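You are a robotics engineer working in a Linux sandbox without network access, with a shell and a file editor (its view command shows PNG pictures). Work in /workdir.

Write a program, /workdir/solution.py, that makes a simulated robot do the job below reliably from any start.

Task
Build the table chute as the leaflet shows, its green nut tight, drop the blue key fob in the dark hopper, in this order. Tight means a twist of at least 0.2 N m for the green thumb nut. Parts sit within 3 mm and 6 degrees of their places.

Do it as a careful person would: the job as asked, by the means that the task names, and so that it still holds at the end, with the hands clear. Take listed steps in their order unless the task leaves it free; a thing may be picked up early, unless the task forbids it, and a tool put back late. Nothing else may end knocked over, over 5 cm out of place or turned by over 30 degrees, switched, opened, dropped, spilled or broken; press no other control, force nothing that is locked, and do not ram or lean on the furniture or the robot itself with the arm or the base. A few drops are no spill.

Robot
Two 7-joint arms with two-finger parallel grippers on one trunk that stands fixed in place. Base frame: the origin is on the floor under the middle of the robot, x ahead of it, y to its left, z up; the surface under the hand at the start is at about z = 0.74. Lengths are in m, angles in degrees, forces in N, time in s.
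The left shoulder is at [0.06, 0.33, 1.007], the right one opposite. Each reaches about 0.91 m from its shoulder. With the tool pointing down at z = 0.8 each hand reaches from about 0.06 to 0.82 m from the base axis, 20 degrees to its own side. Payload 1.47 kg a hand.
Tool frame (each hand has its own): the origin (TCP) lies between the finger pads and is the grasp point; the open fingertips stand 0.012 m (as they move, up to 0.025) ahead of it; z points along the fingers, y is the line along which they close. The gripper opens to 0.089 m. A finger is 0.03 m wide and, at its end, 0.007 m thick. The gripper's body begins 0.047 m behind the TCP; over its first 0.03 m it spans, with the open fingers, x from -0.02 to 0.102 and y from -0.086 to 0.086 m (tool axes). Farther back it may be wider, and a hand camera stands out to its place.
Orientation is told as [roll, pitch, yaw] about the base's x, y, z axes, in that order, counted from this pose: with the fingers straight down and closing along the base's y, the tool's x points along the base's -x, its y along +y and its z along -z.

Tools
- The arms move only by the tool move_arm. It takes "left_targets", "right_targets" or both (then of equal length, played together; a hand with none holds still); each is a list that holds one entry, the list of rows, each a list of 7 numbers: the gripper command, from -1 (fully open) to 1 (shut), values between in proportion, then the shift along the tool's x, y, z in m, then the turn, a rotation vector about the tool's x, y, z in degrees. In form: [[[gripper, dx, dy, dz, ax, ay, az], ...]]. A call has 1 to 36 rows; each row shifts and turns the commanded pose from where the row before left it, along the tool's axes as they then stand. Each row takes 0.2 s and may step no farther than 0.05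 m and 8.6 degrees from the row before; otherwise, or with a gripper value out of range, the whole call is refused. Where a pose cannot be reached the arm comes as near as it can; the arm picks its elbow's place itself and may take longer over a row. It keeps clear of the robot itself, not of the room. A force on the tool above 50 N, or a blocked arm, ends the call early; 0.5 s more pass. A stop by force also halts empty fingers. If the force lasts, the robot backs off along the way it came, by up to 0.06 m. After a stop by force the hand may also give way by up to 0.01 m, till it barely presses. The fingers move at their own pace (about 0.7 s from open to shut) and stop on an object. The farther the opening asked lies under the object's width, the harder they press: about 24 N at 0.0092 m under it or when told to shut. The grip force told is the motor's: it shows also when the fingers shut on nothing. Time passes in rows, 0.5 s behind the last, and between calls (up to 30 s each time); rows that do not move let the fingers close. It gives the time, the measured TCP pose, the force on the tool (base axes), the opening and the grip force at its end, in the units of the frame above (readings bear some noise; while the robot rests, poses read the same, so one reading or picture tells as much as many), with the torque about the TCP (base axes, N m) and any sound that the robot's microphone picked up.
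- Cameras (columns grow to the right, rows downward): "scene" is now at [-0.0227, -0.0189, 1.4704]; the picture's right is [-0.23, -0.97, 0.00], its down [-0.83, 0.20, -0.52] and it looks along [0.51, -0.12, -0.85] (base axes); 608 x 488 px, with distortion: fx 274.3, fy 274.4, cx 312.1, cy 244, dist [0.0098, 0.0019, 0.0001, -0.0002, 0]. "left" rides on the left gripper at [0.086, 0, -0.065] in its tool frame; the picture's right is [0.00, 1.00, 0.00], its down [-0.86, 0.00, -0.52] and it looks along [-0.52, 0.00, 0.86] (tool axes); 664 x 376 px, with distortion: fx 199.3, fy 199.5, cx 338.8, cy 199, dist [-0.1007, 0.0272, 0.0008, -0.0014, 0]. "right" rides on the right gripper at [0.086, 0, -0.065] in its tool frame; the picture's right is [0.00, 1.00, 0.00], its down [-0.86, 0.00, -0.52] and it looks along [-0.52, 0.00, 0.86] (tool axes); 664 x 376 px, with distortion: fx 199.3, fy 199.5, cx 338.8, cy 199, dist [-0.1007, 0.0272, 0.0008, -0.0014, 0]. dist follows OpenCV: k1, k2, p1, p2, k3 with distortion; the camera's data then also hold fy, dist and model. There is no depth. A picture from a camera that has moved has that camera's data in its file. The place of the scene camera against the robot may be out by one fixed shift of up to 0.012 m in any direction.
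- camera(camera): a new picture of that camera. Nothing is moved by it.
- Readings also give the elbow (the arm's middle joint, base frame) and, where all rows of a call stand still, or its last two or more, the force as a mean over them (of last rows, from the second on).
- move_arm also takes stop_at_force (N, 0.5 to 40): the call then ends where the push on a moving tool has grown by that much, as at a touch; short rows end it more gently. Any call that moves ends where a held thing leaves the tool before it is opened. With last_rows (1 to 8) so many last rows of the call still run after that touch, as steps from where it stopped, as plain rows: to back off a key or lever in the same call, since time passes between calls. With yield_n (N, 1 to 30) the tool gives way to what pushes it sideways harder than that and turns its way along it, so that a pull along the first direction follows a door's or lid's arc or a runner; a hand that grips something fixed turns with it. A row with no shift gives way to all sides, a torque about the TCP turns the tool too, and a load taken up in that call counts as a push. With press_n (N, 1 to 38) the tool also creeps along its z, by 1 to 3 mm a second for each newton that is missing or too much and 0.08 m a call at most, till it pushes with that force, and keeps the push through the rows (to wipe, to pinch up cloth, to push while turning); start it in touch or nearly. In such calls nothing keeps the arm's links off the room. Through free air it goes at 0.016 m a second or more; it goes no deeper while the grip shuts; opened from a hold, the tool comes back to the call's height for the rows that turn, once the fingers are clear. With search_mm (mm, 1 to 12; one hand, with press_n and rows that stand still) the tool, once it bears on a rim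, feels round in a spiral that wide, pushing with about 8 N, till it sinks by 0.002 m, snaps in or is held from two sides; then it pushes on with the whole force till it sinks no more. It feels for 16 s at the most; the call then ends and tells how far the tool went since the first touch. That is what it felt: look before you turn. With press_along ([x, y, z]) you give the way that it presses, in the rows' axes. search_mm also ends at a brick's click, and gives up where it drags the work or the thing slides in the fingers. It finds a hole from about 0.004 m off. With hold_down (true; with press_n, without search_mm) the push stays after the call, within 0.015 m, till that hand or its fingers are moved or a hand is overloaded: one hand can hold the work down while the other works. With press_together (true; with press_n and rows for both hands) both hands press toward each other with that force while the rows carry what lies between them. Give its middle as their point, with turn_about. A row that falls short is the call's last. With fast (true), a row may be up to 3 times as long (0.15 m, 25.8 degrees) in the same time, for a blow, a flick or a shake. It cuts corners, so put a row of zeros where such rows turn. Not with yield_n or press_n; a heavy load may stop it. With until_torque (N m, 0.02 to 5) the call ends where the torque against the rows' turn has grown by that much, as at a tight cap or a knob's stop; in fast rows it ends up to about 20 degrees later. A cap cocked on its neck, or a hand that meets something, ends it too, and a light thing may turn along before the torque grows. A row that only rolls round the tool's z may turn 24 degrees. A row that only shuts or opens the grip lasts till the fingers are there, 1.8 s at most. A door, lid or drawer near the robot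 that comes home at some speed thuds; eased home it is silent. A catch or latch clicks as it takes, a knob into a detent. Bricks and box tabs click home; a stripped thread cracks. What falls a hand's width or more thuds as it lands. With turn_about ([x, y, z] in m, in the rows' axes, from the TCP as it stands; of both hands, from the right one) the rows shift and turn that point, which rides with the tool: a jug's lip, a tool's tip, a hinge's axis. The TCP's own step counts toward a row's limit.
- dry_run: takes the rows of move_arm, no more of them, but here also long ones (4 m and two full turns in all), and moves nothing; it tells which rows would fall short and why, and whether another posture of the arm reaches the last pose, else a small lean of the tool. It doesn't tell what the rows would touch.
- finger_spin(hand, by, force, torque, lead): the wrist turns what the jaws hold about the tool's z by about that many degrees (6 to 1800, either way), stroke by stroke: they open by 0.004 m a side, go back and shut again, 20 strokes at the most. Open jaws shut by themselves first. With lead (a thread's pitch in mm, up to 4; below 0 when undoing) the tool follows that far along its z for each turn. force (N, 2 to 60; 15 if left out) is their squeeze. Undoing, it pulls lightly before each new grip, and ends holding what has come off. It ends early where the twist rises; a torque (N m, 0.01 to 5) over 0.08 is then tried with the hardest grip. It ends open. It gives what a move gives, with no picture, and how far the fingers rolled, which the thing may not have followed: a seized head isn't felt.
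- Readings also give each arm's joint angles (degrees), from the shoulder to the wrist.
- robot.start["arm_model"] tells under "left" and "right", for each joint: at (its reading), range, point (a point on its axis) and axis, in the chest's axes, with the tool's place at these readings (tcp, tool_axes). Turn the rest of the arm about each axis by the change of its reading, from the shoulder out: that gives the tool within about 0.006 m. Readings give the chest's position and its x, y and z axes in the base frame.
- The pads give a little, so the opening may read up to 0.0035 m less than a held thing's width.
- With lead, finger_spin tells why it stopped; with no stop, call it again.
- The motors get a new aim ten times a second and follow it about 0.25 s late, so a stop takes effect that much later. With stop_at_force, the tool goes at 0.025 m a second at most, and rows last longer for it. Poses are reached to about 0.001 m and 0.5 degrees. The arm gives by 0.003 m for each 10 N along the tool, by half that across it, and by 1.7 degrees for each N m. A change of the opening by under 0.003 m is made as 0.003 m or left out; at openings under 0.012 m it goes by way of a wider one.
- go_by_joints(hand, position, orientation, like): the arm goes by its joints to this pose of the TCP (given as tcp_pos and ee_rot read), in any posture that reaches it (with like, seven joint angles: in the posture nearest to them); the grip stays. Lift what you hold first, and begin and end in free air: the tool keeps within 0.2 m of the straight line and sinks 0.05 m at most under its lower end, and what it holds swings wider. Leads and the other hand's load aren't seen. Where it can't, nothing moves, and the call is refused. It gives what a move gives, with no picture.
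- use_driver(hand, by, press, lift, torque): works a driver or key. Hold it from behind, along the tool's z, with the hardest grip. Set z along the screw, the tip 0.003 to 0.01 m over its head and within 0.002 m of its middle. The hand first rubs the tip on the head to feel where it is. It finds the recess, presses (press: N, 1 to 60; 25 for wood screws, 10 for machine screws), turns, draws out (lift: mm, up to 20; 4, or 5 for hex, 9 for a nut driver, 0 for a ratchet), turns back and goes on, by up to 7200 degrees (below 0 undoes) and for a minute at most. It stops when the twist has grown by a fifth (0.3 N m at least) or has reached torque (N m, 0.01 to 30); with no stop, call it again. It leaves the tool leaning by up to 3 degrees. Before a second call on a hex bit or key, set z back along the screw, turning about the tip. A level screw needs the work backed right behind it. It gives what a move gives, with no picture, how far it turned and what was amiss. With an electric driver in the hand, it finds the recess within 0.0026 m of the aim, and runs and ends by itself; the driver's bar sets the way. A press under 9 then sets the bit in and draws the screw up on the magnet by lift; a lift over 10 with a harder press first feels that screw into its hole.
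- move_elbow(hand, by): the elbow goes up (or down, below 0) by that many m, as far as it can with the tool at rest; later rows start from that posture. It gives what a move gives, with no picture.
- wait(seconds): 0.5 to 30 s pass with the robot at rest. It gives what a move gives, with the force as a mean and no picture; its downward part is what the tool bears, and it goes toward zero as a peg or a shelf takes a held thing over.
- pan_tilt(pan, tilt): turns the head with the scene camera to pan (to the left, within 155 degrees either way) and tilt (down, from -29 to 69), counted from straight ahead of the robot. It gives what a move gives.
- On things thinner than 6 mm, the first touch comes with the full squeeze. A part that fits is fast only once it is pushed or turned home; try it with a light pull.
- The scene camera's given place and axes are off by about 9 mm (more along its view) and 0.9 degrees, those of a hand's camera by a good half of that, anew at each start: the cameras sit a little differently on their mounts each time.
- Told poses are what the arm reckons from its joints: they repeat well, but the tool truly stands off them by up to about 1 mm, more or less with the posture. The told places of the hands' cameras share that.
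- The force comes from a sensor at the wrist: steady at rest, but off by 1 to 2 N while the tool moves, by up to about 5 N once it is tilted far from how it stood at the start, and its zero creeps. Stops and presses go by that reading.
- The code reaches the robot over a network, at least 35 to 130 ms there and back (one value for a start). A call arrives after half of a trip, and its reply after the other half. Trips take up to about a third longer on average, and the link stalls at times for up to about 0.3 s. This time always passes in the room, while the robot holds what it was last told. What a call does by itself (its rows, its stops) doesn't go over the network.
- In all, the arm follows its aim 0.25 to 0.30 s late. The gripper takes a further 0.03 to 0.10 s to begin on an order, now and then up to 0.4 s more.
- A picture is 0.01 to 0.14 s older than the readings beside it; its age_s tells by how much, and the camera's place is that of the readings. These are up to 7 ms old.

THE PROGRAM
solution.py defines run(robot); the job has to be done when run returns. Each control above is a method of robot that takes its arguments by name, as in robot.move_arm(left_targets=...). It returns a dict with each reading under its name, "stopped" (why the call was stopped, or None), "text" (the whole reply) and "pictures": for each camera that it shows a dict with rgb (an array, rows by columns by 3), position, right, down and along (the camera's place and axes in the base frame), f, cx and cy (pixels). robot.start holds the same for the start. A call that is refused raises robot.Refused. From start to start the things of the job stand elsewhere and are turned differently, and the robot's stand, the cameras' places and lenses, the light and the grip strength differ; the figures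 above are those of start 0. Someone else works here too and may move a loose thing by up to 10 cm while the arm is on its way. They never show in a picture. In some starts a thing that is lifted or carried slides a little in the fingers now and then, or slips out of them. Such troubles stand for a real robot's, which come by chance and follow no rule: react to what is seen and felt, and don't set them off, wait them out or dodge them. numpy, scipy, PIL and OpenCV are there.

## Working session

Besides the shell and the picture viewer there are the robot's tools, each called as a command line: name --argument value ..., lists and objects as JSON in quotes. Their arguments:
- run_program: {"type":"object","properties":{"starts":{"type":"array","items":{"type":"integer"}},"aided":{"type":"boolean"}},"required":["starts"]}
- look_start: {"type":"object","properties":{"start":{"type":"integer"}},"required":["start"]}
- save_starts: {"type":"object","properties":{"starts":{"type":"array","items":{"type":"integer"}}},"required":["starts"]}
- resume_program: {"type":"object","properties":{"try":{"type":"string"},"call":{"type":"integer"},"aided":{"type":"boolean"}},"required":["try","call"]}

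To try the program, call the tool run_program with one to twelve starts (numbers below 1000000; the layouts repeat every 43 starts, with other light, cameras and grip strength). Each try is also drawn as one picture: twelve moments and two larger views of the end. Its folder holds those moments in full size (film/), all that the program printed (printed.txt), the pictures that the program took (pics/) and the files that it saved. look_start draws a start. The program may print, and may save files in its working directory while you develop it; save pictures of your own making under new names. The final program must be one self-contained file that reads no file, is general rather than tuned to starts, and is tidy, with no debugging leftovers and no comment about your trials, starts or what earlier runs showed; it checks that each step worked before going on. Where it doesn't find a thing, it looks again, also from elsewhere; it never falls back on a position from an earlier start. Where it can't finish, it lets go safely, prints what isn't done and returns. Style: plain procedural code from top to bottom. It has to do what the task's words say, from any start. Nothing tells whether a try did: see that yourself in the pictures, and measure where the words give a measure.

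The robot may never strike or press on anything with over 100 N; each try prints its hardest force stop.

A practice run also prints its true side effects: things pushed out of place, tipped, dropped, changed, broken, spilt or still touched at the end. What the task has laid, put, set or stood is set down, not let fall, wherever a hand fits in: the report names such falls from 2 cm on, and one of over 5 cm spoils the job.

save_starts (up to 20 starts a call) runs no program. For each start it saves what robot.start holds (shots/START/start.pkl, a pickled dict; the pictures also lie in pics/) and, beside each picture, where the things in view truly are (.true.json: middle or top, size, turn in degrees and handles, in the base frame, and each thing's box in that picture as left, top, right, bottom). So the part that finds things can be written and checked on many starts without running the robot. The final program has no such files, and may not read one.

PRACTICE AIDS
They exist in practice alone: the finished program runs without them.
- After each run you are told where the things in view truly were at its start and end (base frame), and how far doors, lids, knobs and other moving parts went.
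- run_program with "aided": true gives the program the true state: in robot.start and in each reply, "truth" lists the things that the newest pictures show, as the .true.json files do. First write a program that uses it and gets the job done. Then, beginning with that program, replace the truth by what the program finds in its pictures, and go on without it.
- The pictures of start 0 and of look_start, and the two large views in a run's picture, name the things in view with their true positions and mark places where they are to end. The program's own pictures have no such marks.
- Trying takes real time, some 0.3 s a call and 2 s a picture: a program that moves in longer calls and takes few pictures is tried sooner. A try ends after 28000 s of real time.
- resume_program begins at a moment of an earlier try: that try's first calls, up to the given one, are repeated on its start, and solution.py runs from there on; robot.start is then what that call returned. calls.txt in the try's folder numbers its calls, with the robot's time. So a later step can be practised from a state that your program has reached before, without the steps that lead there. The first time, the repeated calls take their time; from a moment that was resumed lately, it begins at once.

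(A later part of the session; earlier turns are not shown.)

```bash
cd /workdir && cat src/d_models.py src/e_vision.py
```

```text
# ---------------------------------------------------------------- the kit and the hand (sizes in mm)

SOCKET_Y = {"short pillar": 95.0, "medium pillar": 162.0, "tall pillar": 229.0}
PILLAR_HEIGHT = {"short pillar": 66.0, "medium pillar": 102.0, "tall pillar": 145.0}
PILLAR_UNDER = {"low section": "short pillar", "medium section": "medium pillar", "high section": "tall pillar"}
PLATE_TOP, BOARD_TOP = 8.0, 6.0
MAST_X, MAST_Y, MAST_TOP, TENON_TOP, STUD_TOP = 81.7, 227.8, 222.0, 234.3, 244.4
SIGN_SLOT, GUARD_SLOT = (-47.8, 162.0), (0.0, -88.1)
HOPPER_HOLE, HOPPER_ARM, HOPPER_RIM = 81.7, 14.0, 44.0
NUT_HEIGHT = 13.0
RACKED = {"print board": {"fob": -74.8, "sign": 67.8}, "pillar board": {"tall pillar": -60.0, "medium pillar": 0.0}}


def pocket(x, y, inner, outer, z0, z1):
    return walls(x, y, [(z, *inner, *outer) for z in (z0, z1)])


def bar(x, y, z0, z1):
    """A 20 mm profile and the lips of its four grooves."""
    lips = [[(x + 9.9 * a - side * b, y + 9.9 * b + side * a, z) for z in (z0, z1)] + [(a, b, 0)]
            for a, b in ((1, 0), (0, 1), (-1, 0), (0, -1)) for side in (2.3, -2.3)]
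    return [box(x - 9.9, x + 9.9, y - 9.9, y + 9.9, z0, z1)], lips


def plate_model():
    pieces, lips = bar(MAST_X, MAST_Y, PLATE_TOP, MAST_TOP)
    pieces += [upright(cut_corners(-79.8, 79.8, -98, 263.7, 3), 0, PLATE_TOP), box(79.8, 103.6, 200.7, 255.5, 0, PLATE_TOP),
               upright(cut_corners(MAST_X - 6.8, MAST_X + 6.8, MAST_Y - 6.8, MAST_Y + 6.8, 0.1), MAST_TOP, TENON_TOP),
               upright(circle(2.8, 8, MAST_X, MAST_Y), TENON_TOP, STUD_TOP)]
    for y in SOCKET_Y.values():
        pieces += pocket(0, y, (10.6, 10.6), (13.4, 13.4), PLATE_TOP, 25)
    pieces += pocket(*SIGN_SLOT, (3, 30.7), (5.6, 33.3), PLATE_TOP, 17.5)
    pieces += pocket(*GUARD_SLOT, (20.6, 3.8), (23.2, 7), PLATE_TOP, 25)
    return solid(pieces, 4.0, lips)


def section_model(back, wall_top, floor):
    """A slide section; x runs downhill."""
    profile = [(back, 0), (32.4, 0)] + wall_top
    pieces = [sideways(profile, 25, 27.8), sideways(profile, -27.8, -25),
              sideways([(-32.4, 0), (32.4, 0), (32.4, 8), (-32.4, floor)], -25, 25)]
    if back < -32.4:
        pieces.append(box(back, -32.4, -25, 25, 0, wall_top[-1][1]))
    return solid(pieces, 2.5)


def hopper_model():
    near, far = HOPPER_HOLE - 7.5, HOPPER_HOLE + 7.5
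    throat = (14.3, 24, 24, 27.7, 27.7)
    pieces = walls(0, 0, [(0, *throat[1:]), throat]) + walls(0, 0, [throat, (HOPPER_RIM, 37.8, 37.8, 41.4, 41.4)])
    pieces += [box(-16, 16, 27.7, near, 0, HOPPER_ARM), box(-16, 16, far, 97.6, 0, HOPPER_ARM),
               box(-16, -7.5, near, far, 0, HOPPER_ARM), box(7.5, 16, near, far, 0, HOPPER_ARM)]
    return solid(pieces, 2.5)


def guard_model():
    """The guard stands on its tab, and its head leans toward +y."""
    levels = [(0, 20.1, 0), (35.3, 20.1, 0), (54.2, 29, 0), (84.4, 29, 13.7), (90.4, 23, 16.4)]
    rings = [[(side * half, y + skin, z) for side in (1, -1) for skin in (-2.8, 2.8)] for z, half, y in levels]
    return solid([np.array(sum(rings[a:b], []), float) for a, b in ((0, 2), (1, 3), (2, 5))])


def dish_body():
    inner, outer = circle(71, 16), circle(76.5, 16)
    return solid([upright(outer, 0, 3)] + [upright([inner[k - 1], inner[k], outer[k - 1], outer[k]], 3, 49.5)
                                           for k in range(16)], 6.0)


def kit_models():
    stations = (32.4, 16.2, 0, -16.2, -32.4)
    bow = [(10.4 + 22 * np.cos(a), 60.8 + 22 * np.sin(a)) for a in np.linspace(0, np.pi / 2, 6)]
    pillar_board = [upright(cut_corners(-90, 90, -29.7, 29.7, 3), 0, BOARD_TOP)]
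    for x in (-60, 0, 60):
        pillar_board += pocket(x, 0, (11.6, 11.6), (14.2, 14.2), BOARD_TOP, 22.2)
    print_board = [upright(cut_corners(-109.7, 109.7, -36, 36, 3), 0, BOARD_TOP)]
    print_board += pocket(-74.8, 0, (23.7, 4.1), (26.3, 6.6), BOARD_TOP, 11.5)
    print_board += pocket(-5, 0, (21.3, 6), (24.2, 8.7), BOARD_TOP, 21.7)
    print_board += pocket(67.8, 0, (31.1, 4), (33.6, 6.2), BOARD_TOP, 14)
    models = {
        "plate": plate_model(), "hopper": hopper_model(), "guard": guard_model(),
        "low section": section_model(-32.4, list(zip(stations, (36.4, 47.9, 57.1, 64, 68.2))), 40.3),
        "medium section": section_model(-32.4, list(zip(stations, (36.6, 49.9, 61, 69.6, 75.2))), 47.3),
        "high section": section_model(-35.6, bow + [(-35.6, 82.8)], 50.5),
        "nut": solid([upright(circle(13.6, 24), 0, NUT_HEIGHT)], 1.2),
        "sign": solid([box(-30, 30, -2.4, 2.4, 0, 33.5)]),
        "fob": solid([sideways(cut_corners(-22.3, 22.3, 0, 18.6, 2.5), -2.8, 2.8)]),
        "pillar board": solid(pillar_board, 3.0), "print board": solid(print_board, 3.0),
        "dish": solid([upright(circle(74, 48), 47.5, 48.5)], 4.8),
        "leaflet": solid([sideways([(-96, 0), (96, 0), (49, 276)], -210, 210)], 6.0)}
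    for name, height in PILLAR_HEIGHT.items():
        pieces, lips = bar(0, 0, 0, height)
        models[name] = solid(pieces, 2.5, lips)
    for board, pieces in (("pillar board", pillar_board), ("print board", print_board)):
        models["full " + board] = solid(pieces + [models[name]["corners"] / MM + (x, 0, BOARD_TOP)
                                                  for name, x in RACKED[board].items()], 3.0)
    return models


def knuckle(width, lead=0):
    """Where a finger's main joint, or a point so many degrees on along its arc, stands at an opening (y, z in mm)."""
    angle = np.arcsin((width / 2 - 9) / 55) + np.radians(lead)
    return 35 + 55 * np.sin(angle), 55 * np.cos(angle) - 90.9


def fingertip(width):
    """How far the fingertips stand ahead of the TCP (mm)."""
    return knuckle(width)[1] + 61


def slab(outline, half):
    return np.array([(x, y, z) for x in (-half, half) for y, z in outline], float)


def hand_model(width, fingers_only=False):
    """The gripper with its camera and wrist at an opening (mm), in the tool frame."""
    key = (round(width), fingers_only)
    if key not in HAND_MODELS:
        (y, z), (outer_y, outer_z), pad = knuckle(key[0]), knuckle(key[0], 28), key[0] / 2
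        finger = [box(-15.5, 15.5, pad, pad + 7, z + 18, z + 61), box(-8, 8, pad + 3, pad + 13.5, z + 14, z + 52),
                  slab([(pad + 3, z + 21), (pad + 13.5, z + 21), (y + 7, z + 2), (outer_y + 2, outer_z + 1), (42, -97)], 9),
                  slab([(y - 10, z + 19), (y - 22, z + 17), (14, -72), (27, -80), (y + 2, z)], 15.5)]
        body = np.vstack([upright(cut_corners(-20, 28, -49, 49, 8), -47, -55),
                          upright(cut_corners(-28, 31, -53, 53, 12), -75, -90),
                          upright(cut_corners(-39, 39, -48, 48, 22), -135, -150)])
        rest = [body, box(-55, -25, -16, 16, -118, -80), box(-10, 10, -55, 55, -177, -135), upright(circle(44, 8), -150, -290),
                sideways([(30, -123), (36, -131), (100, -85), (94, -77)], -7, 7),
                sideways([(96, -61), (76, -73), (90, -98), (109, -86)], -16, 16)]
        HAND_MODELS[key] = solid(finger + [piece * (1, -1, 1) for piece in finger] + ([] if fingers_only else rest), 7.0)
    return HAND_MODELS[key]


def open_pads():
    """The outlines of the open fingers' pads that a hand's own camera sees against the room."""
    outline = [(-15.6, -30), (15.6, -30), (15.6, 9.1), (13.6, 11.1), (-13.6, 11.1), (-15.6, 9.1)]
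    model = solid([sideways(outline, 45.1, 51.7), sideways(outline, -51.7, -45.1)], 0.8)
    x, _, z = model["points"].T / MM
    keep = z > np.where(x < 0, -17, 3)
    return {**model, **{key: model[key][keep] for key in ("points", "along", "left", "right")}, "sharp": z[keep] > np.inf}


def stances_of(name):
    """The ways in which a thing can rest on level ground, its usual one first."""
    sides = [(1, 0, 0), (-1, 0, 0), (0, 1, 0), (0, -1, 0)]
    downs = {"guard": [(0, 0.984, -0.178), (0, -1, 0)], "sign": [(0, 0, -1), (0, 1, 0)], "fob": [(0, 0, -1), (0, 1, 0)],
             "hopper": [(0, 0, -1), (0, 0, 1), (0.95, 0, -0.3), (-0.95, 0, -0.3)],
             **{pillar: [(0, 0, -1), (1, 0, 0)] for pillar in PILLAR_HEIGHT},
             **{section: [(0, 0, -1)] + sides for section in PILLAR_UNDER}}.get(name, [])
    turns = [pose_of(axes=Rotation.align_vectors([-UP], [down])[0].as_matrix()) for down in downs]
    stances = [raised(pose, -carry(pose, MODELS[name]["corners"])[:, 2].min()) for pose in turns] or [np.eye(4)]
    head_over_an_edge = shift(z=2.8 * MM) @ turn("x", -90)
    return stances + [head_over_an_edge] * (name == "guard")


HAND_MODELS = {}
MODELS, OPEN_PADS = kit_models(), open_pads()
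BODIES = {**MODELS, "dish": dish_body()}
STANCES = {name: stances_of(name) for name in MODELS}
PLACES = {}         # the pose of each thing that has been found, in the base frame
BUILT = []          # the parts that are home
MOUNTS = {}         # for each hand camera: its true pose in the frame that the robot tells for it


# ---------------------------------------------------------------- pictures

def make_view(hand, picture, tool, width):
    """A picture of a hand camera, with the hand's pose and opening (mm) when it was taken."""
    u, _, vt = np.linalg.svd(np.stack([picture["right"], picture["down"], picture["along"]], axis=1))
    image = cv2.GaussianBlur(np.asarray(picture["rgb"], np.float32), (0, 0), 0.7)
    view = {"hand": hand, "image": image, "told": pose_of(picture["position"], u @ vt), "tool": tool, "width": width,
            "lens": (picture["f"], picture.get("fy", picture["f"]), picture["cx"], picture["cy"]),
            "dist": np.array(picture.get("dist", np.zeros(5)), float), "maps": {}}
    view["clear"] = clear_of_hand(view)
    return view


def eye_of(view):
    return view["told"] @ MOUNTS[view["hand"]]


def project(view, points):
    """Pixels for points in the camera's frame; those behind it land far outside the picture."""
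    fx, fy, cx, cy = view["lens"]
    k1, k2, p1, p2, _ = view["dist"]
    depth = np.maximum(points[..., 2], 1e-3)
    x, y = points[..., 0] / depth, points[..., 1] / depth
    r2 = np.minimum(x * x + y * y, 6.0)
    scale = 1 + k1 * r2 + k2 * r2 * r2
    return np.stack([fx * (x * scale + 2 * p1 * x * y + p2 * (r2 + 2 * x * x)) + cx,
                     fy * (y * scale + p1 * (r2 + 2 * y * y) + 2 * p2 * x * y) + cy], axis=-1)


def pixels_of(view, points):
    return project(view, carry(inverse(eye_of(view)), points))


def look_up(table, pixels):
    """The values of a per-pixel table at these pixels; its border stands for all that lies outside."""
    column = np.clip(pixels[..., 0] + 0.5, 0, table.shape[1] - 1).astype(int)
    row = np.clip(pixels[..., 1] + 0.5, 0, table.shape[0] - 1).astype(int)
    return table[row, column]


def clear_of_hand(view):
    """1 where the picture shows neither its own rim nor its own hand, with room for an uncertain mount."""
    clear = np.zeros(view["image"].shape[:2], np.uint8)
    clear[5:-5, 5:-5] = 1
    hand = hand_model(view["width"])
    points = carry(inverse(eye_of(view)) @ view["tool"], hand["corners"])
    for piece in np.split(points, hand["cuts"])[:8]:
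        outline = cv2.convexHull(project(view, piece[piece[:, 2] > 0.01]).astype(np.int32))
        cv2.fillConvexPoly(clear, outline, 0)
        cv2.polylines(clear, [outline], True, 0, 10)
    clear[int(view["lens"][3] + 0.62 * view["lens"][1]):] = 0
    return clear


def edge_field(view, blur):
    """The picture's edges as a field of (cos, sin) of twice their direction, strong ones counting about 1."""
    if blur not in view["maps"]:
        dx, dy = (cv2.Sobel(view["image"], -1, *order, scale=1 / 8) for order in ((1, 0), (0, 1)))
        field = np.dstack([np.mean(dx * dx - dy * dy, axis=2), np.mean(2 * dx * dy, axis=2)])
        power = np.linalg.norm(field, axis=2, keepdims=True)
        field /= np.sqrt(power) * (np.sqrt(power) + 8) + 8
        view["maps"][blur] = cv2.GaussianBlur(field * view["clear"][..., None], (0, 0), blur)
    return view["maps"][blur]


def colour_map(view, colour):
    """How much each pixel has the named colour (0 to 1), judged against the table's own colour."""
    if "table" not in view["maps"]:
        around = carry(PLACES["plate"], np.mgrid[-0.18:0.2:0.01, -0.4:0.65:0.01, 0:1].reshape(3, -1).T)
        pixels = pixels_of(view, around)
        samples = look_up(view["image"], pixels)[look_up(view["clear"], pixels) > 0]
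        samples = samples if len(samples) > 50 else view["image"].reshape(-1, 3)
        light = samples.sum(axis=1)
        table = np.median(samples[light >= np.median(light)], axis=0)
        red, green, blue = np.moveaxis(np.log((view["image"] + 8) / (table + 8)), 2, 0)
        bright, tint = (red + green + blue) / 3, blue - red
        marks = {"dark": np.minimum((-0.85 - bright) / 0.25, np.minimum(tint - 0.04, 0.55 - tint) / 0.08),
                 "grey": np.minimum((bright + 1.1) / 0.2, np.minimum(tint - 0.14, 0.6 - tint) / 0.08),
                 "orange": (red - green - 0.3) / 0.15,
                 "green": np.minimum(green - red - 0.35, green - blue + 0.1) / 0.15,
                 "blue": np.minimum(tint - 0.7, blue - green - 0.3) / 0.15,
                 "table": np.minimum((0.13 - np.abs(tint) - np.abs(green - red)) / 0.05, (bright + 1.0) / 0.2)}
        view["maps"].update({name: np.clip(mark + 0.5, 0, 1) for name, mark in marks.items()})
    return view["maps"][colour]


# ---------------------------------------------------------------- fitting models to edges

def visible_edges(view, model, pose, blockers=(), in_hand=False):
    """Edge samples in view: their indices, pixels, normals in the picture, and which are outlines."""
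    eye = eye_of(view)
    to_camera = inverse(eye) @ pose
    index, outline = edges_seen(model, inverse(to_camera)[:3, 3])
    points = carry(to_camera, model["points"][index])
    pixels = project(view, points)
    if in_hand:
        height, width = view["clear"].shape
        keep = (np.abs(pixels - (width / 2, height / 2)) < (width / 2 - 5, height / 2 - 5)).all(axis=1)
    else:
        keep = look_up(view["clear"], pixels) > 0
    keep &= points[:, 2] > 0.02
    for other, other_pose in blockers:
        to_other = inverse(other_pose)
        lens, targets = carry(to_other, eye[:3, 3]), carry(to_other @ eye, points)
        sight, offset = unit(targets - lens), other["middle"] - lens
        test = keep & (offset @ offset - (sight @ offset) ** 2 < other["radius"] ** 2)
        if test.any():
            keep[test] = ~hidden_by(other, lens, targets[test])
    index, points, pixels = index[keep], points[keep], pixels[keep]
    along = unit(project(view, points + 1e-4 * model["along"][index] @ to_camera[:3, :3].T) - pixels)
    return index, pixels, along[:, ::-1] * (-1, 1), outline[keep]


def find_edges(view, pixels, normals, outline, reach):
    """For each sample, how far along its normal the picture's edge lies, and a weight (0: none there).

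    A sample looks no farther than half way to the model's next edge, and inner edges that lie too
    close to another to be told apart are left out; these get the weight -1.
    """
    along = normals[:, ::-1] * (1, -1)
    across = normals @ pixels.T - np.sum(normals * pixels, axis=1, keepdims=True)
    beside = along @ pixels.T - np.sum(along * pixels, axis=1, keepdims=True)
    parallel = (np.abs(beside) < 2) & (np.abs(normals @ normals.T) > 0.9)
    before = np.where(parallel & (across < -0.35), across, -99).max(axis=1)
    behind = np.where(parallel & (across > 0.35), across, 99).min(axis=1)
    steps = np.arange(-reach - 1.5, reach + 1.6, 0.5)
    profile = 0
    for side in (-1, 0, 1):
        spots = ((pixels + side * along)[:, None] + steps[:, None] * normals[:, None]).astype(np.float32)
        profile = profile + cv2.remap(view["image"], spots[..., 0], spots[..., 1], cv2.INTER_CUBIC,
                                      borderMode=cv2.BORDER_REPLICATE) / 3
    slope = np.sqrt(np.mean((profile[:, 2:] - profile[:, :-2]) ** 2, axis=2))
    steps, here = steps[2:-2], slope[:, 1:-1]
    peak = (here >= slope[:, :-2]) & (here > slope[:, 2:]) & (here > 2.0)
    peak &= steps > np.where(outline & (before > -2.5), -99, before / 2)[:, None]
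    peak &= steps < np.where(outline & (behind < 2.5), 99, behind / 2)[:, None]
    merit = np.where(peak, np.sqrt(here) * np.exp(-0.5 * (steps / (0.6 * reach)) ** 2), 0)
    rows, best = np.arange(len(pixels)), merit.argmax(axis=1)
    a, b, c = slope[rows, best], slope[rows, best + 1], slope[rows, best + 2]
    offsets = steps[best] + 0.25 * (a - c) / np.minimum(a - 2 * b + c, -1e-6)
    weights = np.where(merit.max(axis=1) > 0, b / (b + 8), 0)
    return np.where(weights > 0, offsets, 0), np.where(outline | (np.minimum(-before, behind) > 2.2), weights, -1)


def edge_equations(view, model, pose, reach, blockers=(), in_hand=False):
    """Offsets (pixels), weights, and how the offsets answer to a step of the thing and of the camera."""
    index, pixels, normals, outline = visible_edges(view, model, pose, blockers, in_hand)
    if len(index) < 4:
        return np.zeros(0), np.zeros(0), np.zeros((0, 6)), np.zeros((0, 6))
    offsets, weights = find_edges(view, pixels, normals, outline, reach)
    eye = eye_of(view)
    points = carry(inverse(eye) @ pose, model["points"][index])
    pull = np.stack([np.sum((project(view, points + 1e-5 * axis) - pixels) * normals, axis=1) / 1e-5
                     for axis in np.eye(3)], axis=1)
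    base_pull, lever = pull @ eye[:3, :3].T, (model["points"][index] - model["middle"]) @ pose[:3, :3].T
    keep = weights >= 0
    return (offsets[keep], weights[keep], np.c_[base_pull, np.cross(lever, base_pull)][keep],
            -np.c_[pull, np.cross(points, pull)][keep])


def nudged(model, pose, step):
    """The pose after a step in base axes, turning about the thing's middle."""
    middle = carry(pose, model["middle"])
    return shift(*middle) @ from_step(step) @ shift(*-middle) @ pose


def robust_step(offsets, weights, slopes, stiffness, drift, reach):
    """The least-squares step that discounts stray edges; stiffness pulls the drift so far back to zero."""
    step = np.zeros(slopes.shape[1])
    for scale in (1.0, 0.5, 0.35, 0.35):
        trust = weights / (1 + ((offsets - slopes @ step) / (scale * reach)) ** 2) ** 2
        step = np.linalg.solve(slopes.T @ (slopes * trust[:, None]) + stiffness,
                               slopes.T @ (trust * offsets) - stiffness @ drift)
    return step


def stiffness_of(millimetres, degrees, axes=np.eye(3)):
    """The prior of a fit, from the play along and about three axes."""
    frame = np.kron(np.eye(2), axes)
    return frame @ np.diag(1 / np.r_[np.array(millimetres) * MM, np.radians(degrees)] ** 2) @ frame.T


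STANDING = stiffness_of((20, 20, 0.01), (0.005, 0.005, 20))
LOOSE = stiffness_of((20, 20, 8), (8, 8, 20))


def blockers_for(*names):
    return [(MODELS[name], pose) for name, pose in PLACES.items() if name not in names and name != "dish"]


def fit(model, pose, views, stiffness, blockers=(), reaches=(4, 3, 2, 2), in_hand=False):
    """The pose nearby that lays the model's edges on those in the views."""
    drift = np.zeros(6)
    for reach in reaches:
        parts = [edge_equations(view, model, pose, reach, blockers, in_hand) for view in views]
        offsets, weights, slopes = (np.concatenate([part[k] for part in parts]) for k in range(3))
        step = robust_step(offsets, weights, slopes, stiffness, drift, reach)
        pose, drift = nudged(model, pose, step), drift + step
    return pose


def support(model, pose, views, blockers=(), in_hand=False):
    """How well the views bear the pose out (0 to 1); few edge samples count for little."""
    parts = [edge_equations(view, model, pose, 2, blockers, in_hand) for view in views]
    offsets, weights = (np.concatenate([part[k] for part in parts]) for k in range(2))
    agreed = np.minimum(weights / 0.5, 1) * np.exp(-0.5 * (offsets / 0.8) ** 2)
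    return agreed.sum() / max(len(agreed), 80)


def sweep(model, poses, views, span, stride, blockers=(), blur=1.5, samples=110):
    """Slides each pose over a square of the table; gives (score, pose) of each one's best place, best first."""
    shifts = np.mgrid[-span:span + 1e-6:stride, -span:span + 1e-6:stride, 0:1].reshape(3, -1).T
    found = []
    for pose in poses:
        total, count = np.zeros(len(shifts)), 20
        for view in views:
            index, _, normals, _ = visible_edges(view, model, pose, blockers)
            some = slice(None, None, len(index) // samples + 1)
            index, normals = index[some], normals[some]
            to_camera = inverse(eye_of(view))
            points = carry(to_camera @ pose, model["points"][index]) + (shifts @ to_camera[:3, :3].T)[:, None]
            field = look_up(edge_field(view, blur), project(view, points.astype(np.float32)))
            total += field[..., 0] @ (normals[:, 0] ** 2 - normals[:, 1] ** 2) + field[..., 1] @ (2 * normals.prod(axis=1))
            count += len(index)
        best = np.argmax(total)
        found.append((total[best] / count, shift(*shifts[best]) @ pose))
    return sorted(found, key=lambda entry: -entry[0])
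```

```bash
cd /workdir && cat src/f_motion.py src/g_find.py
```

```text
# ---------------------------------------------------------------- moving a hand

OPEN = 89.0
SIDE = {"left": 1, "right": -1}
ARMS, GRIPS, READING = {}, {}, {}
BUSY = {"hand": "right"}        # the hand that works; the other one is parked
HELD = {}                       # the name of what the busy hand holds, and its hold on it


def note(reply):
    READING.update(reply)
    return reply


def tool_of(hand):
    spin = Rotation.from_euler("xyz", READING[hand + "_ee_rot"], degrees=True)
    return pose_of(READING[hand + "_tcp_pos"], spin.as_matrix() @ FINGERS_DOWN)


def joints_of(hand):
    return np.array(READING[hand + "_joint angles"], float)


def width_of(hand):
    return READING[hand + "_grip_width"] / MM


def force_of(hand):
    return np.array(READING[hand + "_force"], float)


def between(start, end, share):
    """The pose at this share of the straight way from start to end."""
    return start @ from_step(share * to_step(inverse(start) @ end))


def row(hand, step=np.zeros(6)):
    return [float(1 - 2 * GRIPS[hand] / OPEN), *map(float, step[:3]), *map(float, np.degrees(step[3:]))]


def send(robot, hand, rows, **guards):
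    return note(robot.move_arm(**{hand + "_targets": [rows]}, **guards))


def glide(robot, hand, *targets, pace=0.045, **guards):
    """Moves the tool on straight lines through the targets; tells whether it got there unstopped."""
    poses = [tool_of(hand)]
    for target in targets:
        start = poses[-1]
        distance, angle = apart(start, target)
        count = int(max(distance / pace, angle / 8)) + 1
        poses += [between(start, target, (k + 1) / count) for k in range(count)]
    rows = [row(hand, to_step(inverse(a) @ b)) for a, b in zip(poses, poses[1:])]
    for first in range(0, len(rows), 36):
        if send(robot, hand, rows[first:first + 36], **guards)["stopped"]:
            return False
    return True


def swing(robot, hand, target, joints):
    """Moves the arm by its joints; tells whether it got there."""
    angles = Rotation.from_matrix(target[:3, :3] @ FINGERS_DOWN).as_euler("xyz", degrees=True)
    try:
        reply = note(robot.go_by_joints(hand=hand, position=target[:3, 3].tolist(), orientation=angles.tolist(),
                                        like=joints.tolist()))
    except robot.Refused:
        return False
    return not reply["stopped"]


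def set_grip(robot, hand, width):
    GRIPS[hand] = float(np.clip(width, 0, OPEN))
    send(robot, hand, [row(hand)])


def look(robot, hand):
    return make_view(hand, robot.camera(camera=hand)["pictures"][hand], tool_of(hand), width_of(hand))


def fingers_down(x, y, z, yaw):
    return shift(x, y, z) @ turn("z", yaw) @ pose_of(axes=FINGERS_DOWN)


# ---------------------------------------------------------------- finding the things

TABLE_Z = 0.74
TABLE = (-0.26, 0.38, -0.50, 0.72)      # where things may lie, counted from the plate
SEEN, SURE = 0.42, 0.55                 # from this support on a thing counts as seen, or as seen for sure
COLOURS = {"full pillar board": "grey", "full print board": "grey", "guard": "orange", "nut": "green", "sign": "green",
           "fob": "blue", "hopper": "dark", "low section": "dark", "medium section": "dark", "high section": "dark"}


def calibrate(views, names, reaches, with_pads=True):
    """Fits the cameras' mounts and the places of some standing things to all the views together.

    The hands' own open fingers, which stand close to the lenses, tell a shifted camera from a turned one.
    """
    size = 12 + 6 * len(names)
    stiffness, drift = np.zeros((size, size)), np.zeros(size)
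    for k in range(0, size, 6):
        stiffness[k:k + 6, k:k + 6] = stiffness_of((6, 6, 6), (0.5, 0.5, 0.5)) if k < 12 else STANDING
    drift[:12] = np.concatenate([to_step(MOUNTS[hand]) for hand in HANDS])
    for reach in reaches:
        parts = []
        for view in views:
            found = [edge_equations(view, MODELS[name], PLACES[name], reach, blockers_for(name)) for name in names]
            if with_pads and view["width"] > OPEN - 0.6:
                found.append(edge_equations(view, OPEN_PADS, view["tool"], reach + 1, in_hand=True))
            for k, (offsets, weights, thing, camera) in enumerate(found):
                slopes, first = np.zeros((len(offsets), size + 6)), 6 * HANDS.index(view["hand"])
                slopes[:, first:first + 6], slopes[:, 12 + 6 * k:18 + 6 * k] = camera, thing
                parts.append((offsets, weights, slopes[:, :size]))
        step = robust_step(*(np.concatenate(column) for column in zip(*parts)), stiffness, drift, reach)
        drift += step
        for k, hand in enumerate(HANDS):
            MOUNTS[hand] = MOUNTS[hand] @ from_step(step[6 * k:6 * k + 6])
        for k, name in enumerate(names):
            PLACES[name] = nudged(MODELS[name], PLACES[name], step[12 + 6 * k:18 + 6 * k])


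def find_plate(views):
    tiles = [shift(x, y, TABLE_Z) @ turn("z", yaw) for x in np.arange(0.3, 0.8, 0.12)
             for y in np.arange(-0.6, 0.3, 0.12) for yaw in (-5, 0, 5)]
    model = MODELS["plate"]
    best = sweep(model, tiles, views, 0.06, 0.008, blur=2.0)[0][1]
    best = sweep(model, [best @ turn("z", yaw) for yaw in range(-4, 5, 2)], views, 0.012, 0.003, blur=2.0)[0][1]
    PLACES["plate"] = fit(model, best, views, STANDING, reaches=(6, 4, 3))


def unexplained(view, colour):
    """The view with all that the known things explain masked out, for a search by colour or (None) by edges."""
    clear = view["clear"].copy()
    for name, pose in PLACES.items():
        model = MODELS[name]
        if not colour:
            for x, y in visible_edges(view, model, pose)[1]:
                cv2.circle(clear, (int(x + 0.5), int(y + 0.5)), 2, 0, -1)
        for piece in np.split(model["corners"], model["cuts"]):
            if name != "dish" and (name != "plate" or colour == "grey" or piece[:, 2].min() > 0):
                piece = carry(inverse(eye_of(view)) @ pose, piece)
                rim = (piece + np.linspace(0, 1, 7)[:, None, None, None] * (piece[:, None] - piece)).reshape(-1, 3)
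                if np.sum(rim[:, 2] > 0.03) > 2:
                    cv2.fillConvexPoly(clear, cv2.convexHull(project(view, rim[rim[:, 2] > 0.03]).astype(np.int32)), 0)
    return clear


def table_grid(stride, near):
    """Points that cover the table, and which of them lie close enough to where a thing was."""
    grid = np.mgrid[TABLE[0]:TABLE[1]:stride, TABLE[2]:TABLE[3]:stride, 0:1]
    floor = carry(PLACES["plate"], grid.reshape(3, -1).T)
    wanted = np.full(len(floor), True) if near is None else np.linalg.norm(floor[:, :2] - near[:2], axis=1) < 0.13 + stride
    return floor, grid.shape[1:3], wanted


def coloured_spots(views, colour, size, height, near):
    """The likeliest places for a blob of this colour and size, as (x, y)."""
    floor, shape, wanted = table_grid(0.004, near)
    total, weight = 0, 0.3
    for view in views:
        clear = unexplained(view, colour)
        nearness = np.minimum(1, (0.5 / np.linalg.norm(floor - eye_of(view)[:3, 3], axis=1)) ** 3)
        for share in (0.3, 0.7):
            pixels = pixels_of(view, floor + share * height * UP)
            counts = nearness * look_up(clear, pixels)
            total, weight = total + counts * look_up(colour_map(view, colour), pixels), weight + counts
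    votes = (total / weight).reshape(shape)
    votes = np.subtract(*(cv2.GaussianBlur(votes, (0, 0), share * size / 0.004) for share in (0.3, 0.7)))
    votes[[0, -1]], votes[:, [0, -1]] = 1, 1
    peaks = np.flatnonzero(((votes >= cv2.dilate(votes, np.ones((7, 7)))) & (votes > 0.02) & (votes < 1)).ravel() & wanted)
    peaks = peaks[np.argsort(-votes.ravel()[peaks])][:6]
    return floor[[peak for peak in peaks if votes.flat[peak] > 0.3 * votes.flat[peaks[0]]], :2]


def nearest_views(views, point, count=5):
    """The views that show a point from closest."""
    round_it = point + box(-1, 1, -1, 1, -1, 1) * 0.015
    showing = [view for view in views if look_up(view["clear"], pixels_of(view, round_it)).sum() > 1]
    return sorted(showing, key=lambda view: np.linalg.norm(eye_of(view)[:3, 3] - point))[:count]


def set_at(name, pose, spot):
    """A pose on level ground, moved to bring the thing's middle over a spot of the table or the plate."""
    probe = carry(inverse(PLACES["plate"]), np.array([[*spot[:2], TABLE_Z + 0.004]]))
    floor = TABLE_Z + PLATE_TOP * MM * (depth_in(MODELS["plate"], probe)[0] < 0)
    return shift(*(spot[:2] - carry(pose, MODELS[name]["middle"])[:2]), floor) @ pose


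def middle_of(name, pose=None):
    return carry(PLACES[name] if pose is None else pose, MODELS[name]["middle"])


def overlaps(model, pose, others, depth):
    return any(depth_in(other, carry(inverse(other_pose) @ pose, model["points"])).min() < -depth
               for other, other_pose in others)


def settle(name, pose, views, reaches=(5, 3, 2, 2)):
    """Fits a thing that stands level, or that leans if the views clearly say so; gives (support, pose)."""
    model, blockers = MODELS[name], blockers_for(name)
    views = nearest_views(views, middle_of(name, pose))
    if not views:
        return 0.0, pose
    level = fit(model, pose, views, STANDING, blockers, reaches)
    results = [(support(model, level, views, blockers), level)]
    if name in ("guard", "dish"):
        leaning = fit(model, level, views, LOOSE, blockers, reaches[:2] + reaches)
        results.append((support(model, leaning, views, blockers) - 0.02, leaning))
    return max(results, key=lambda entry: entry[0])


def sightings(name, views, stance, near):
    """Places where the thing may be in this stance, as (support, pose)."""
    model, blockers, colour = MODELS[name], blockers_for(name), COLOURS.get(name)
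    size = np.ptp(carry(stance, model["corners"]), axis=0)
    yaws = np.arange(0, 360, 6 if size.max() > 0.17 else 10) if colour else np.arange(0, 90 if size[2] > size[0] else 180, 10)
    turned = [turn("z", yaw) @ stance for yaw in ([0] if name in ("nut", "dish") else yaws)]
    if colour:
        spots, span = coloured_spots(views, colour, size[:2].mean(), size[2], near), max(0.35 * size[:2].max(), 0.009)
    else:
        floor, _, wanted = table_grid(0.08, near)
        bare = [dict(view, maps={1.2: edge_field(view, 1.2) * unexplained(view, None)[..., None]}) for view in views]
        tiles = [sweep(model, [set_at(name, pose, spot) for pose in turned[::2]], nearest_views(bare, spot),
                       0.04, 0.004, blur=1.2, samples=60)[0] for spot in floor[wanted] + (0.04, 0.04, 0)]
        spots, span = [middle_of(name, pose)[:2] for _, pose in sorted(tiles, key=lambda entry: -entry[0])[:10]], 0.008
    found = []
    for spot in spots:
        rough = sweep(model, [set_at(name, pose, spot) for pose in turned], nearest_views(views, np.r_[spot, TABLE_Z]),
                      span, max(span / 9, 0.002), blockers, 1.5 if colour else 1.0)
        found += [(*settle(name, pose, views), pose) for _, pose in rough[:2]]
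    found = [entry for entry in found if name == "dish" or not overlaps(model, entry[1], blockers, 0.005)]
    if found and colour and name != "nut":
        pose = max(found, key=lambda entry: entry[0])[2]
        middle = pose[:3, 3] if name == "hopper" else middle_of(name, pose)
        found += [settle(name, shift(*middle) @ turn("z", yaw) @ shift(*-middle) @ pose, views) for yaw in (90, 180, 270)]
    return [entry[:2] for entry in found]


def find(name, views, near=None):
    """Looks for a thing in the views, in one stance after the other, and notes its place if it is there."""
    PLACES.pop(name, None)
    rivals = [other for other in PILLAR_UNDER if name in PILLAR_UNDER and other != name and other not in PLACES]
    best, place = SEEN, None
    for stance in STANCES[name]:
        for backing, pose in sorted(sightings(name, views, stance, near), key=lambda entry: -entry[0]):
            if backing > best and all(settle(other, pose, views)[0] < backing for other in rivals):
                best, place = backing, pose
        if best > SURE and name != "guard":
            break
    if place is not None:
        PLACES[name] = place
    return place is not None


def find_leaflet(views):
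    tiles = [PLACES["plate"] @ shift(0.3, y) @ turn("z", yaw) for y in (-0.16, 0, 0.16) for yaw in range(-21, 22, 3)]
    best = sweep(MODELS["leaflet"], tiles, views, 0.08, 0.008, blur=2.0)[0][1]
    PLACES["leaflet"] = fit(MODELS["leaflet"], best, views, STANDING, reaches=(6, 4, 3, 2))


def find_everything(views):
    """Notes the places of all the things that the views show, and how the cameras sit on their mounts."""
    find_plate(views)
    calibrate(views, ["plate"], (6, 6, 5, 4, 3, 2), False)
    calibrate(views, ["plate"], (5, 4, 3, 2))
    find_leaflet(views)
    for board, racked in RACKED.items():
        if find("full " + board, views):
            PLACES[board] = PLACES.pop("full " + board)
            for name, x in racked.items():
                backing, pose = settle(name, PLACES[board] @ shift(x * MM, 0, BOARD_TOP * MM), views, (2,))
                if backing > 0.35:
                    PLACES[name] = pose
    for name in ("guard", "nut", "hopper", "high section", "medium section", "low section", "dish", "sign", "fob",
                 "tall pillar", "medium pillar", "short pillar"):
        if name not in PLACES:
            find(name, views)
    calibrate(views, [name for name in PLACES if name not in ("dish", "guard", "leaflet")], (3, 2, 2))
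```

```bash
cd /workdir && cat src/h_plan.py
```

```text
# ---------------------------------------------------------------- where the parts belong, and how they are held

ORDER = ("short pillar", "medium pillar", "tall pillar", "low section", "medium section", "high section",
         "hopper", "nut", "guard", "sign", "fob")
SOCKET_DEPTH, SOCKET_BACK = 14.0, 6.8    # a section's socket: how deep it is, and how far uphill of the middle
STAND_OFF, LIFT = 0.08, 0.04        # a hand looks from so far behind its grip, and lifts by so much
HOVER = 0.012                       # a held part is looked at so high over the mouth of its seat
PITCH, NUT_OPENING = 0.001, 34.0


def seat_of(name):
    """A part's place on the plate, and how far it goes in (m)."""
    if name in SOCKET_Y:
        x, y, z, yaw, depth = 0, SOCKET_Y[name], PLATE_TOP, 0, 18
    elif name in PILLAR_UNDER:
        pillar = PILLAR_UNDER[name]
        x, y, yaw, depth = 0, SOCKET_Y[pillar] - SOCKET_BACK, -90, SOCKET_DEPTH
        z = PLATE_TOP + PILLAR_HEIGHT[pillar] - depth
    else:
        x, y, z, yaw, depth = {"hopper": (MAST_X - HOPPER_HOLE, MAST_Y, MAST_TOP, -90, STUD_TOP - MAST_TOP),
                               "nut": (MAST_X, MAST_Y, MAST_TOP + HOPPER_ARM, 0, STUD_TOP - MAST_TOP - HOPPER_ARM),
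                               "guard": (*GUARD_SLOT, PLATE_TOP, 0, 17.5), "sign": (*SIGN_SLOT, PLATE_TOP, -90, 11),
                               "fob": (MAST_X - HOPPER_HOLE, MAST_Y, MAST_TOP + 12, 45, HOPPER_RIM - 12)}[name]
    return shift(x * MM, y * MM, z * MM) @ turn("z", yaw), depth * MM


def hover_over(move):
    """Where the held thing waits over its goal; a section keeps clear of the one below it."""
    aside = 0.004 * PLACES["plate"][:3, 1] * (move["home"] and move["name"] in PILLAR_UNDER)
    return shift(*aside) @ raised(move["goal"], move["rise"])


def likenesses(name):
    """The turns of a part that make no difference to the job."""
    middle = MODELS[name]["middle"]
    if name in SOCKET_Y:
        turns = [turn("z", yaw) @ turn("x", flip) for yaw in range(0, 360, 90) for flip in (0, 180)]
    elif name == "fob":
        turns = [turn("z", yaw) @ turn("x", flip) for yaw in range(0, 360, 45) for flip in (0, 90, 180, 270)]
    else:
        turns = [turn("z", yaw) for yaw in range(0, 360, 15 if name == "nut" else 360)]
    return [shift(*middle) @ pose @ shift(*-middle) for pose in turns]


def homes_of(name):
    return [PLACES["plate"] @ seat_of(name)[0] @ pose for pose in likenesses(name)]


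def pinches_of(name):
    """Where a part can be pinched (mm): (closing axis, width, middle of the pinch, reach past it, demerit)."""
    x, y, z = np.eye(3)
    if name in PILLAR_HEIGHT:
        return [(axis, 19.8, (0, 0, height), past, demerit) for axis in (x, y) for height in (13, PILLAR_HEIGHT[name] - 13)
                for past, demerit in ((11, 0), (2, 2))]
    if name in PILLAR_UNDER:
        top, length = {"low section": (43, 64.8), "medium section": (47, 64.8), "high section": (66, 68)}[name]
        return ([(y, 55.6, (offset, 0, top - max(offset, 0) / 2), 12, abs(offset) / 15) for offset in (0, -12, 12, -21, 21)]
                + [(y, 2.8, (0, side, top + 5), 9, 5) for side in (26.4, -26.4)]
                + [(x, length, (32.4 - length / 2, side, top - 21), 12, 5) for side in (26, -26)])
    return {"hopper": [(x, 32, (0, along, 7), 5.5, abs(along - HOPPER_HOLE) / 12) for along in (HOPPER_HOLE, 72, 62)],
            "nut": [(turn("z", yaw)[:3, 0], 27.2, (0, 0, 8), 3.5, 0) for yaw in range(0, 180, 15)],
            "guard": [(x, 58, (0, 0.454 * (along - 54.2), along), 9, 0) for along in (52, 58, 64, 70, 76)]
                     + [(x, 40.2, (0, 0, along), 7, 1.5) for along in (12, 22, 30)],
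            "sign": [(x, 60, (0, across, 26), 9, abs(across) / 12) for across in (0, 6, -6, 10, -10)] + [(y, 4.8, (0, 0, 26), 9, 0)],
            "fob": [(y, 5.6, (0, 0, 13), 6, 0), (z, 18.6, (0, 0, 9.3), 4, 0), (x, 44.6, (0, 0, 12), 5, 2)]}[name]


def tilt_of(tool):
    return np.degrees(np.arccos(np.clip(-tool[2, 2], -1, 1)))


def pad_contact(name, hold, width):
    """The area (mm2) in which the lesser pad touches the part."""
    patch = np.mgrid[-14:15:2, 0:1, fingertip(width) - 35:fingertip(width) - 1:2].reshape(3, -1).T
    return min(4 * np.sum(depth_in(MODELS[name], carry(hold, (patch + (0, side * (width / 2 - 0.8), 0)) * MM)) < 0)
               for side in (1, -1))


def grips_for(name, pose):
    """The ways to hold a thing that lies at this pose. A grip's hold is the tool's pose in the thing's frame."""
    floor = max(carry(pose, MODELS[name]["corners"])[:, 2].min(), TABLE_Z)
    grips = []
    for across, width, middle, past, demerit in pinches_of(name):
        if abs(pose[2, :3] @ across) > 0.35:
            continue
        first = -UP if abs(across[2]) < 0.5 else np.array([1.0, 0, 0])
        tips = box(-15.5, 15.5, -width / 2 - 7, width / 2 + 7, fingertip(width), fingertip(width)) * MM
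        for angle in np.radians(np.arange(0, 360, 10)):
            along = first * np.cos(angle) + np.cross(across, first) * np.sin(angle)
            tool = pose @ pose_of((middle + along * (past - fingertip(width))) * MM,
                                  np.c_[np.cross(across, along), across, along])
            if tilt_of(tool) > 72:
                continue
            sunk = floor + 1.5 * MM - carry(tool, tips)[:, 2].min()
            if sunk > 0 and abs(tool[2, 0]) > 0.1:
                tool = tool @ shift(x=np.clip(sunk / tool[2, 0], -8 * MM, 8 * MM))
                sunk = floor + 1.5 * MM - carry(tool, tips)[:, 2].min()
            for lift in {max(sunk + extra * MM, 0) for extra in ((0, 3, 6.5) if name == "guard" else (0,))}:
                hold = inverse(pose) @ raised(tool, lift)
                area = pad_contact(name, hold, width)
                if area >= 30 and depth_in(hand_model(width + 3), carry(inverse(hold), MODELS[name]["points"])).min() > 0:
                    grips += [{"name": name, "hold": hold @ turn("z", roll), "width": width, "cost": demerit + 120 / area}
                              for roll in (0, 180)]
    return grips


# ---------------------------------------------------------------- room and reach

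def gap_between(model, pose, other, other_pose, enough):
    """The distance between two solids, or enough if it is more than that."""
    gap = enough
    for a, b, to_b in ((model, other, inverse(other_pose) @ pose), (other, model, inverse(pose) @ other_pose)):
        if np.linalg.norm(carry(to_b, a["middle"]) - b["middle"]) < a["radius"] + b["radius"] + enough:
            points = carry(to_b, a["points"])
            points = points[(np.abs(points - b["middle"]) < b["half"] + enough).all(axis=1)]
            if len(points):
                gap = min(gap, depth_in(b, points).min())
    return gap


def room_for(model, pose, skip=(), enough=0.03):
    """How far a solid at this pose is from the table and from all things but those to skip."""
    gaps = [gap_between(model, pose, BODIES[name], place, enough) for name, place in PLACES.items() if name not in skip]
    return min(gaps + [enough] + [carry(pose, model["corners"])[:, 2].min() - TABLE_Z] * ("table" not in skip))


def forearm_room(hand, joints):
    """How far the wrist and the forearm are from the table and all things."""
    _, elbows, wrists = arm_poses(ARMS[hand], joints)
    points = wrists + np.linspace(0, 0.8, 7)[:, None] * (elbows - wrists)
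    gaps = [depth_in(BODIES[name], carry(inverse(place), points)).min() for name, place in PLACES.items()]
    return min(gaps + [points[:, 2].min() - TABLE_Z]) - 0.055


def openings(width):
    """The openings (mm) with which a hand may come to a thing of this width or leave it, widest first."""
    return [min(max(width + extra, 13), OPEN) for extra in (20, 12, 7)]


def reach_cost(hand, tool, ways):
    """What it costs the arm to reach this pose and the ends of the ways that lead to it; inf if it can't."""
    joints, cost = best_posture(ARMS[hand], tool)
    for way in ways:
        if joints is not None:
            cost = max(cost, best_posture(ARMS[hand], shift(*way) @ tool, joints)[1])
    return 0.35 * cost + (tilt_of(tool) / 35) ** 2


def crowding(hand, tool, grip, way, ways_out):
    """What the nearness of other things costs a hand at a grip, as (cost, opening, way out).

    The shut hand has to pass along the way, and the open one along one of the ways out.
    """
    name, shut = grip["name"], hand_model(grip["width"])
    joints = best_posture(ARMS[hand], tool)[0]
    best = (np.inf, None, None)
    if room_for(shut, tool, [name]) < 0.7 * MM or forearm_room(hand, joints) < 0.005:
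        return best
    passing = min(room_for(shut, shift(*way * share) @ tool, [name]) for share in (0.15, 0.4, 0.7, 1))
    for k, opening in enumerate(openings(grip["width"])):
        for way_out in ways_out:
            poses = [shift(*way_out * share) @ raised(tool, 0.005) for share in (0, 0.15, 0.35, 0.65, 1)]
            room = min([passing] + [room_for(hand_model(opening), pose, [name]) for pose in poses])
            if room > 1.5 * MM:
                best = min(best, (0.5 * k + (5 * MM / room) ** 2, opening, way_out), key=lambda entry: entry[0])
            if room > 7 * MM:
                return best
    return best


def ways_back(hand, tool):
    """The straight ways between a grip and the pose from which the hand looks at it."""
    ways = [-STAND_OFF * tool[:3, 2]] + [STAND_OFF * UP] * int(tilt_of(tool) > 5)
    return [way for way in ways if np.isfinite(reach_cost(hand, tool, [way]))]


def stop_cost(hand, grip, pose, rise, known, exact):
    """What it costs to take or leave a thing at this pose, as (cost, opening, way out); by reach alone unless exact."""
    tool = pose @ grip["hold"]
    if tilt_of(tool) > 72:
        return np.inf, None, None
    key = (hand, exact, round(grip["width"]), np.round(tool * 1e4).astype(int).tobytes())
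    if key not in known:
        cost = reach_cost(hand, tool, [rise * UP])
        known[key] = (cost, None, None)
        if exact and np.isfinite(cost):
            extra, opening, way = crowding(hand, tool, grip, rise * UP, ways_back(hand, tool))
            known[key] = (cost + extra, opening, way)
    return known[key]


def about_stud(degrees):
    """The motion of the nut when it is screwed down by so many degrees."""
    stud = PLACES["plate"] @ seat_of("nut")[0]
    return stud @ shift(z=-PITCH * degrees / 360) @ turn("z", -degrees) @ inverse(stud)


def stroke_from(hand, tool):
    """How far (degrees) the hand can screw the nut down from this pose without letting go."""
    joints = best_posture(ARMS[hand], tool)[0]
    for degrees in range(0, 180, 15):
        turned = about_stud(degrees + 15) @ tool
        posture, cost = best_posture(ARMS[hand], turned, joints)
        if (cost > 7 or np.abs(posture - joints).max() > 30 or forearm_room(hand, posture) < 0.005
                or room_for(hand_model(NUT_OPENING), turned, ["nut"]) < 0.0015):
            return degrees
        joints = posture
    return 180


def best_goal(hand, grip, goals, known, limit=np.inf, onward=None):
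    """The best of the goals, each a (pose, rise), for a thing in this grip, if it costs less than the limit."""
    best = None
    options = [(stop_cost(hand, grip, goal, rise, known, False)[0], k) for k, (goal, rise) in enumerate(goals)]
    for least, k in sorted(options):
        if not least < limit:
            break
        goal, rise = goals[k]
        cost, *going = stop_cost(hand, grip, goal, rise, known, True)
        if cost < limit and onward:
            cost += onward(hand, grip, goal)
        if cost < limit:
            best, limit = {**grip, "cost": cost, "hand": hand, "goal": goal, "rise": rise, "going": going}, cost
    return best


def best_move(name, pose, goals, known, onward=None, enough=0.0):
    """The best hand and grip to bring a thing from its pose to one of the goals, or None.

    Onward tells what is still to pay from a goal on. The search ends early at a cost that is low enough.
    """
    best, limit = None, np.inf
    starts = [(grip["cost"] + 0.3 * (hand != BUSY["hand"]), hand, grip) for grip in grips_for(name, pose) for hand in HANDS]
    starts = [(cost + stop_cost(hand, grip, pose, LIFT, known, False)[0], cost, hand, grip) for cost, hand, grip in starts]
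    for least, cost, hand, grip in sorted(starts, key=lambda entry: entry[0]):
        if not least < limit or limit < enough:
            break
        taking, *coming = stop_cost(hand, grip, pose, LIFT, known, True)
        move = best_goal(hand, grip, goals, known, limit - cost - taking, onward) if cost + taking < limit else None
        if move:
            limit = cost + taking + move["cost"]
            best = {**move, "cost": limit, "coming": coming}
    return best


# ---------------------------------------------------------------- choosing the next move

EASY = 8.0      # a move that costs less needs no search for a better way
TABLE_FRONT = -0.22
NUDGE, DISH_WALL = 0.028, 0.063     # how far the dish gives way; how far from its middle shut fingers meet its wall
NUDGED = []     # the dish gives way once at most


def move_home(name, pose, known, enough=0.0):
    """The best move that brings a part from this pose straight to its place, or None."""
    strokes = {}

    def screwing(hand, grip, goal):
        key = (hand, np.round(goal @ grip["hold"] * 1e4).astype(int).tobytes())
        if key not in strokes:
            strokes[key] = stroke_from(hand, goal @ grip["hold"])
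        return 180 / strokes[key] if strokes[key] >= 30 else np.inf

    goals = [(home, seat_of(name)[1] + HOVER) for home in homes_of(name)]
    move = best_move(name, pose, goals, known, screwing if name == "nut" else None, enough)
    return move and {**move, "home": True}


def rests_for(name, stances):
    """Goals on the table in these stances, turned all ways, on free spots that are handy for both arms."""
    model, plate = MODELS[name], PLACES["plate"]
    spots = carry(plate, np.mgrid[-0.19:0.2:0.015, -0.38:0.62:0.02, 0:1].reshape(3, -1).T)
    room = np.min([depth_in(BODIES[other], carry(inverse(place), spots + height * UP))
                   for other, place in PLACES.items() if other != name for height in (0.004, 0.03)], axis=0)
    merit = np.minimum(room, model["radius"] + 0.05) - 0.25 * np.linalg.norm(spots[:, :2] - (0.42, 0), axis=1)
    spots = spots[[k for k in np.argsort(-merit) if room[k] > model["half"].min() + 0.025]]
    goals = []
    for turned in (turn("z", yaw) @ stance for stance in stances for yaw in range(0, 360, 45)):
        chosen = []
        for spot in spots:
            if len(chosen) < 2 and all(np.linalg.norm(spot - other) > 0.15 for other in chosen):
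                goal = set_at(name, turned, spot)
                on_table = carry(inverse(plate) @ goal, model["corners"])[:, 0].min() > TABLE_FRONT
                if on_table and room_for(model, goal, [name, "table"]) > 0.02:
                    chosen.append(spot)
                    goals.append((goal, 0.02))
    return goals


def move_by_table(name, known, onward_needed=True):
    """The best move to a rest on the table from which the part can go home, or at least stands better."""
    costs, usual = {}, STANCES[name][0][2, :3]

    def onward(hand, grip, goal):
        if goal.tobytes() not in costs:
            move = move_home(name, goal, known, EASY / 2)
            turned_up = goal[2, :3] @ usual - PLACES[name][2, :3] @ usual
            costs[goal.tobytes()] = move["cost"] if move else 40 - 5 * turned_up if turned_up > 0.3 else np.inf
        return 3 + costs[goal.tobytes()]

    level = STANCES[name][:2 if name == "guard" else None]
    for stances in (level[:1], level[1:]):
        move = best_move(name, PLACES[name], rests_for(name, stances), known, onward if onward_needed else None, 2 * EASY)
        if move:
            return {**move, "home": False}
    return None


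def loose_near(name, places):
    """The other loose things that lie near these places, nearest first."""
    gaps = {other: min(np.linalg.norm((middle_of(other) - place)[:2]) for place in places)
            for other in ORDER + ("dish",) if other in PLACES and other not in BUILT + [name]}
    return sorted((other for other in gaps if gaps[other] < 0.17), key=gaps.get)


def shut_in_by(name):
    """A later part that the hands would hardly get at once this one is home, or None."""
    def taking(other):
        move = best_move(other, PLACES[other], [(PLACES[other], LIFT)], {}, enough=EASY)
        return move["cost"] if move else np.inf

    place, home = PLACES[name], homes_of(name)[0]
    for other in loose_near(name, [middle_of(name, home)]):
        if other != "dish":
            PLACES[name] = home
            later = taking(other)
            PLACES[name] = place
            if later > EASY and later > taking(other) + 3:
                return other
    return None


def in_the_way(name, cost):
    """The loose thing without which a part could go home for much less than this cost, or None."""
    for other in loose_near(name, [middle_of(name), middle_of(name, homes_of(name)[0])]):
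        place = PLACES.pop(other)
        move = move_home(name, PLACES[name], {}, EASY) or cost == np.inf and move_by_table(name, {})
        PLACES[other] = place
        if move and move["cost"] + 6 < cost:
            return other
    return None


def next_move(name):
    """The move that brings a part home or, where that is hard, makes it easier; "dish" if the dish has to give way."""
    other = shut_in_by(name)
    aside = other and move_by_table(other, {}, False)
    if aside:
        return aside
    known = {}
    move = move_home(name, PLACES[name], known)
    if move is None or move["cost"] > EASY:
        options = [option for option in (move, move_by_table(name, known)) if option]
        move = min(options, key=lambda option: option["cost"], default=None)
        other = in_the_way(name, move["cost"] if move else np.inf)
        if other == "dish" and not NUDGED:
            return "dish"
        aside = other in ORDER and move_by_table(other, {}, False)
    return aside or move
```

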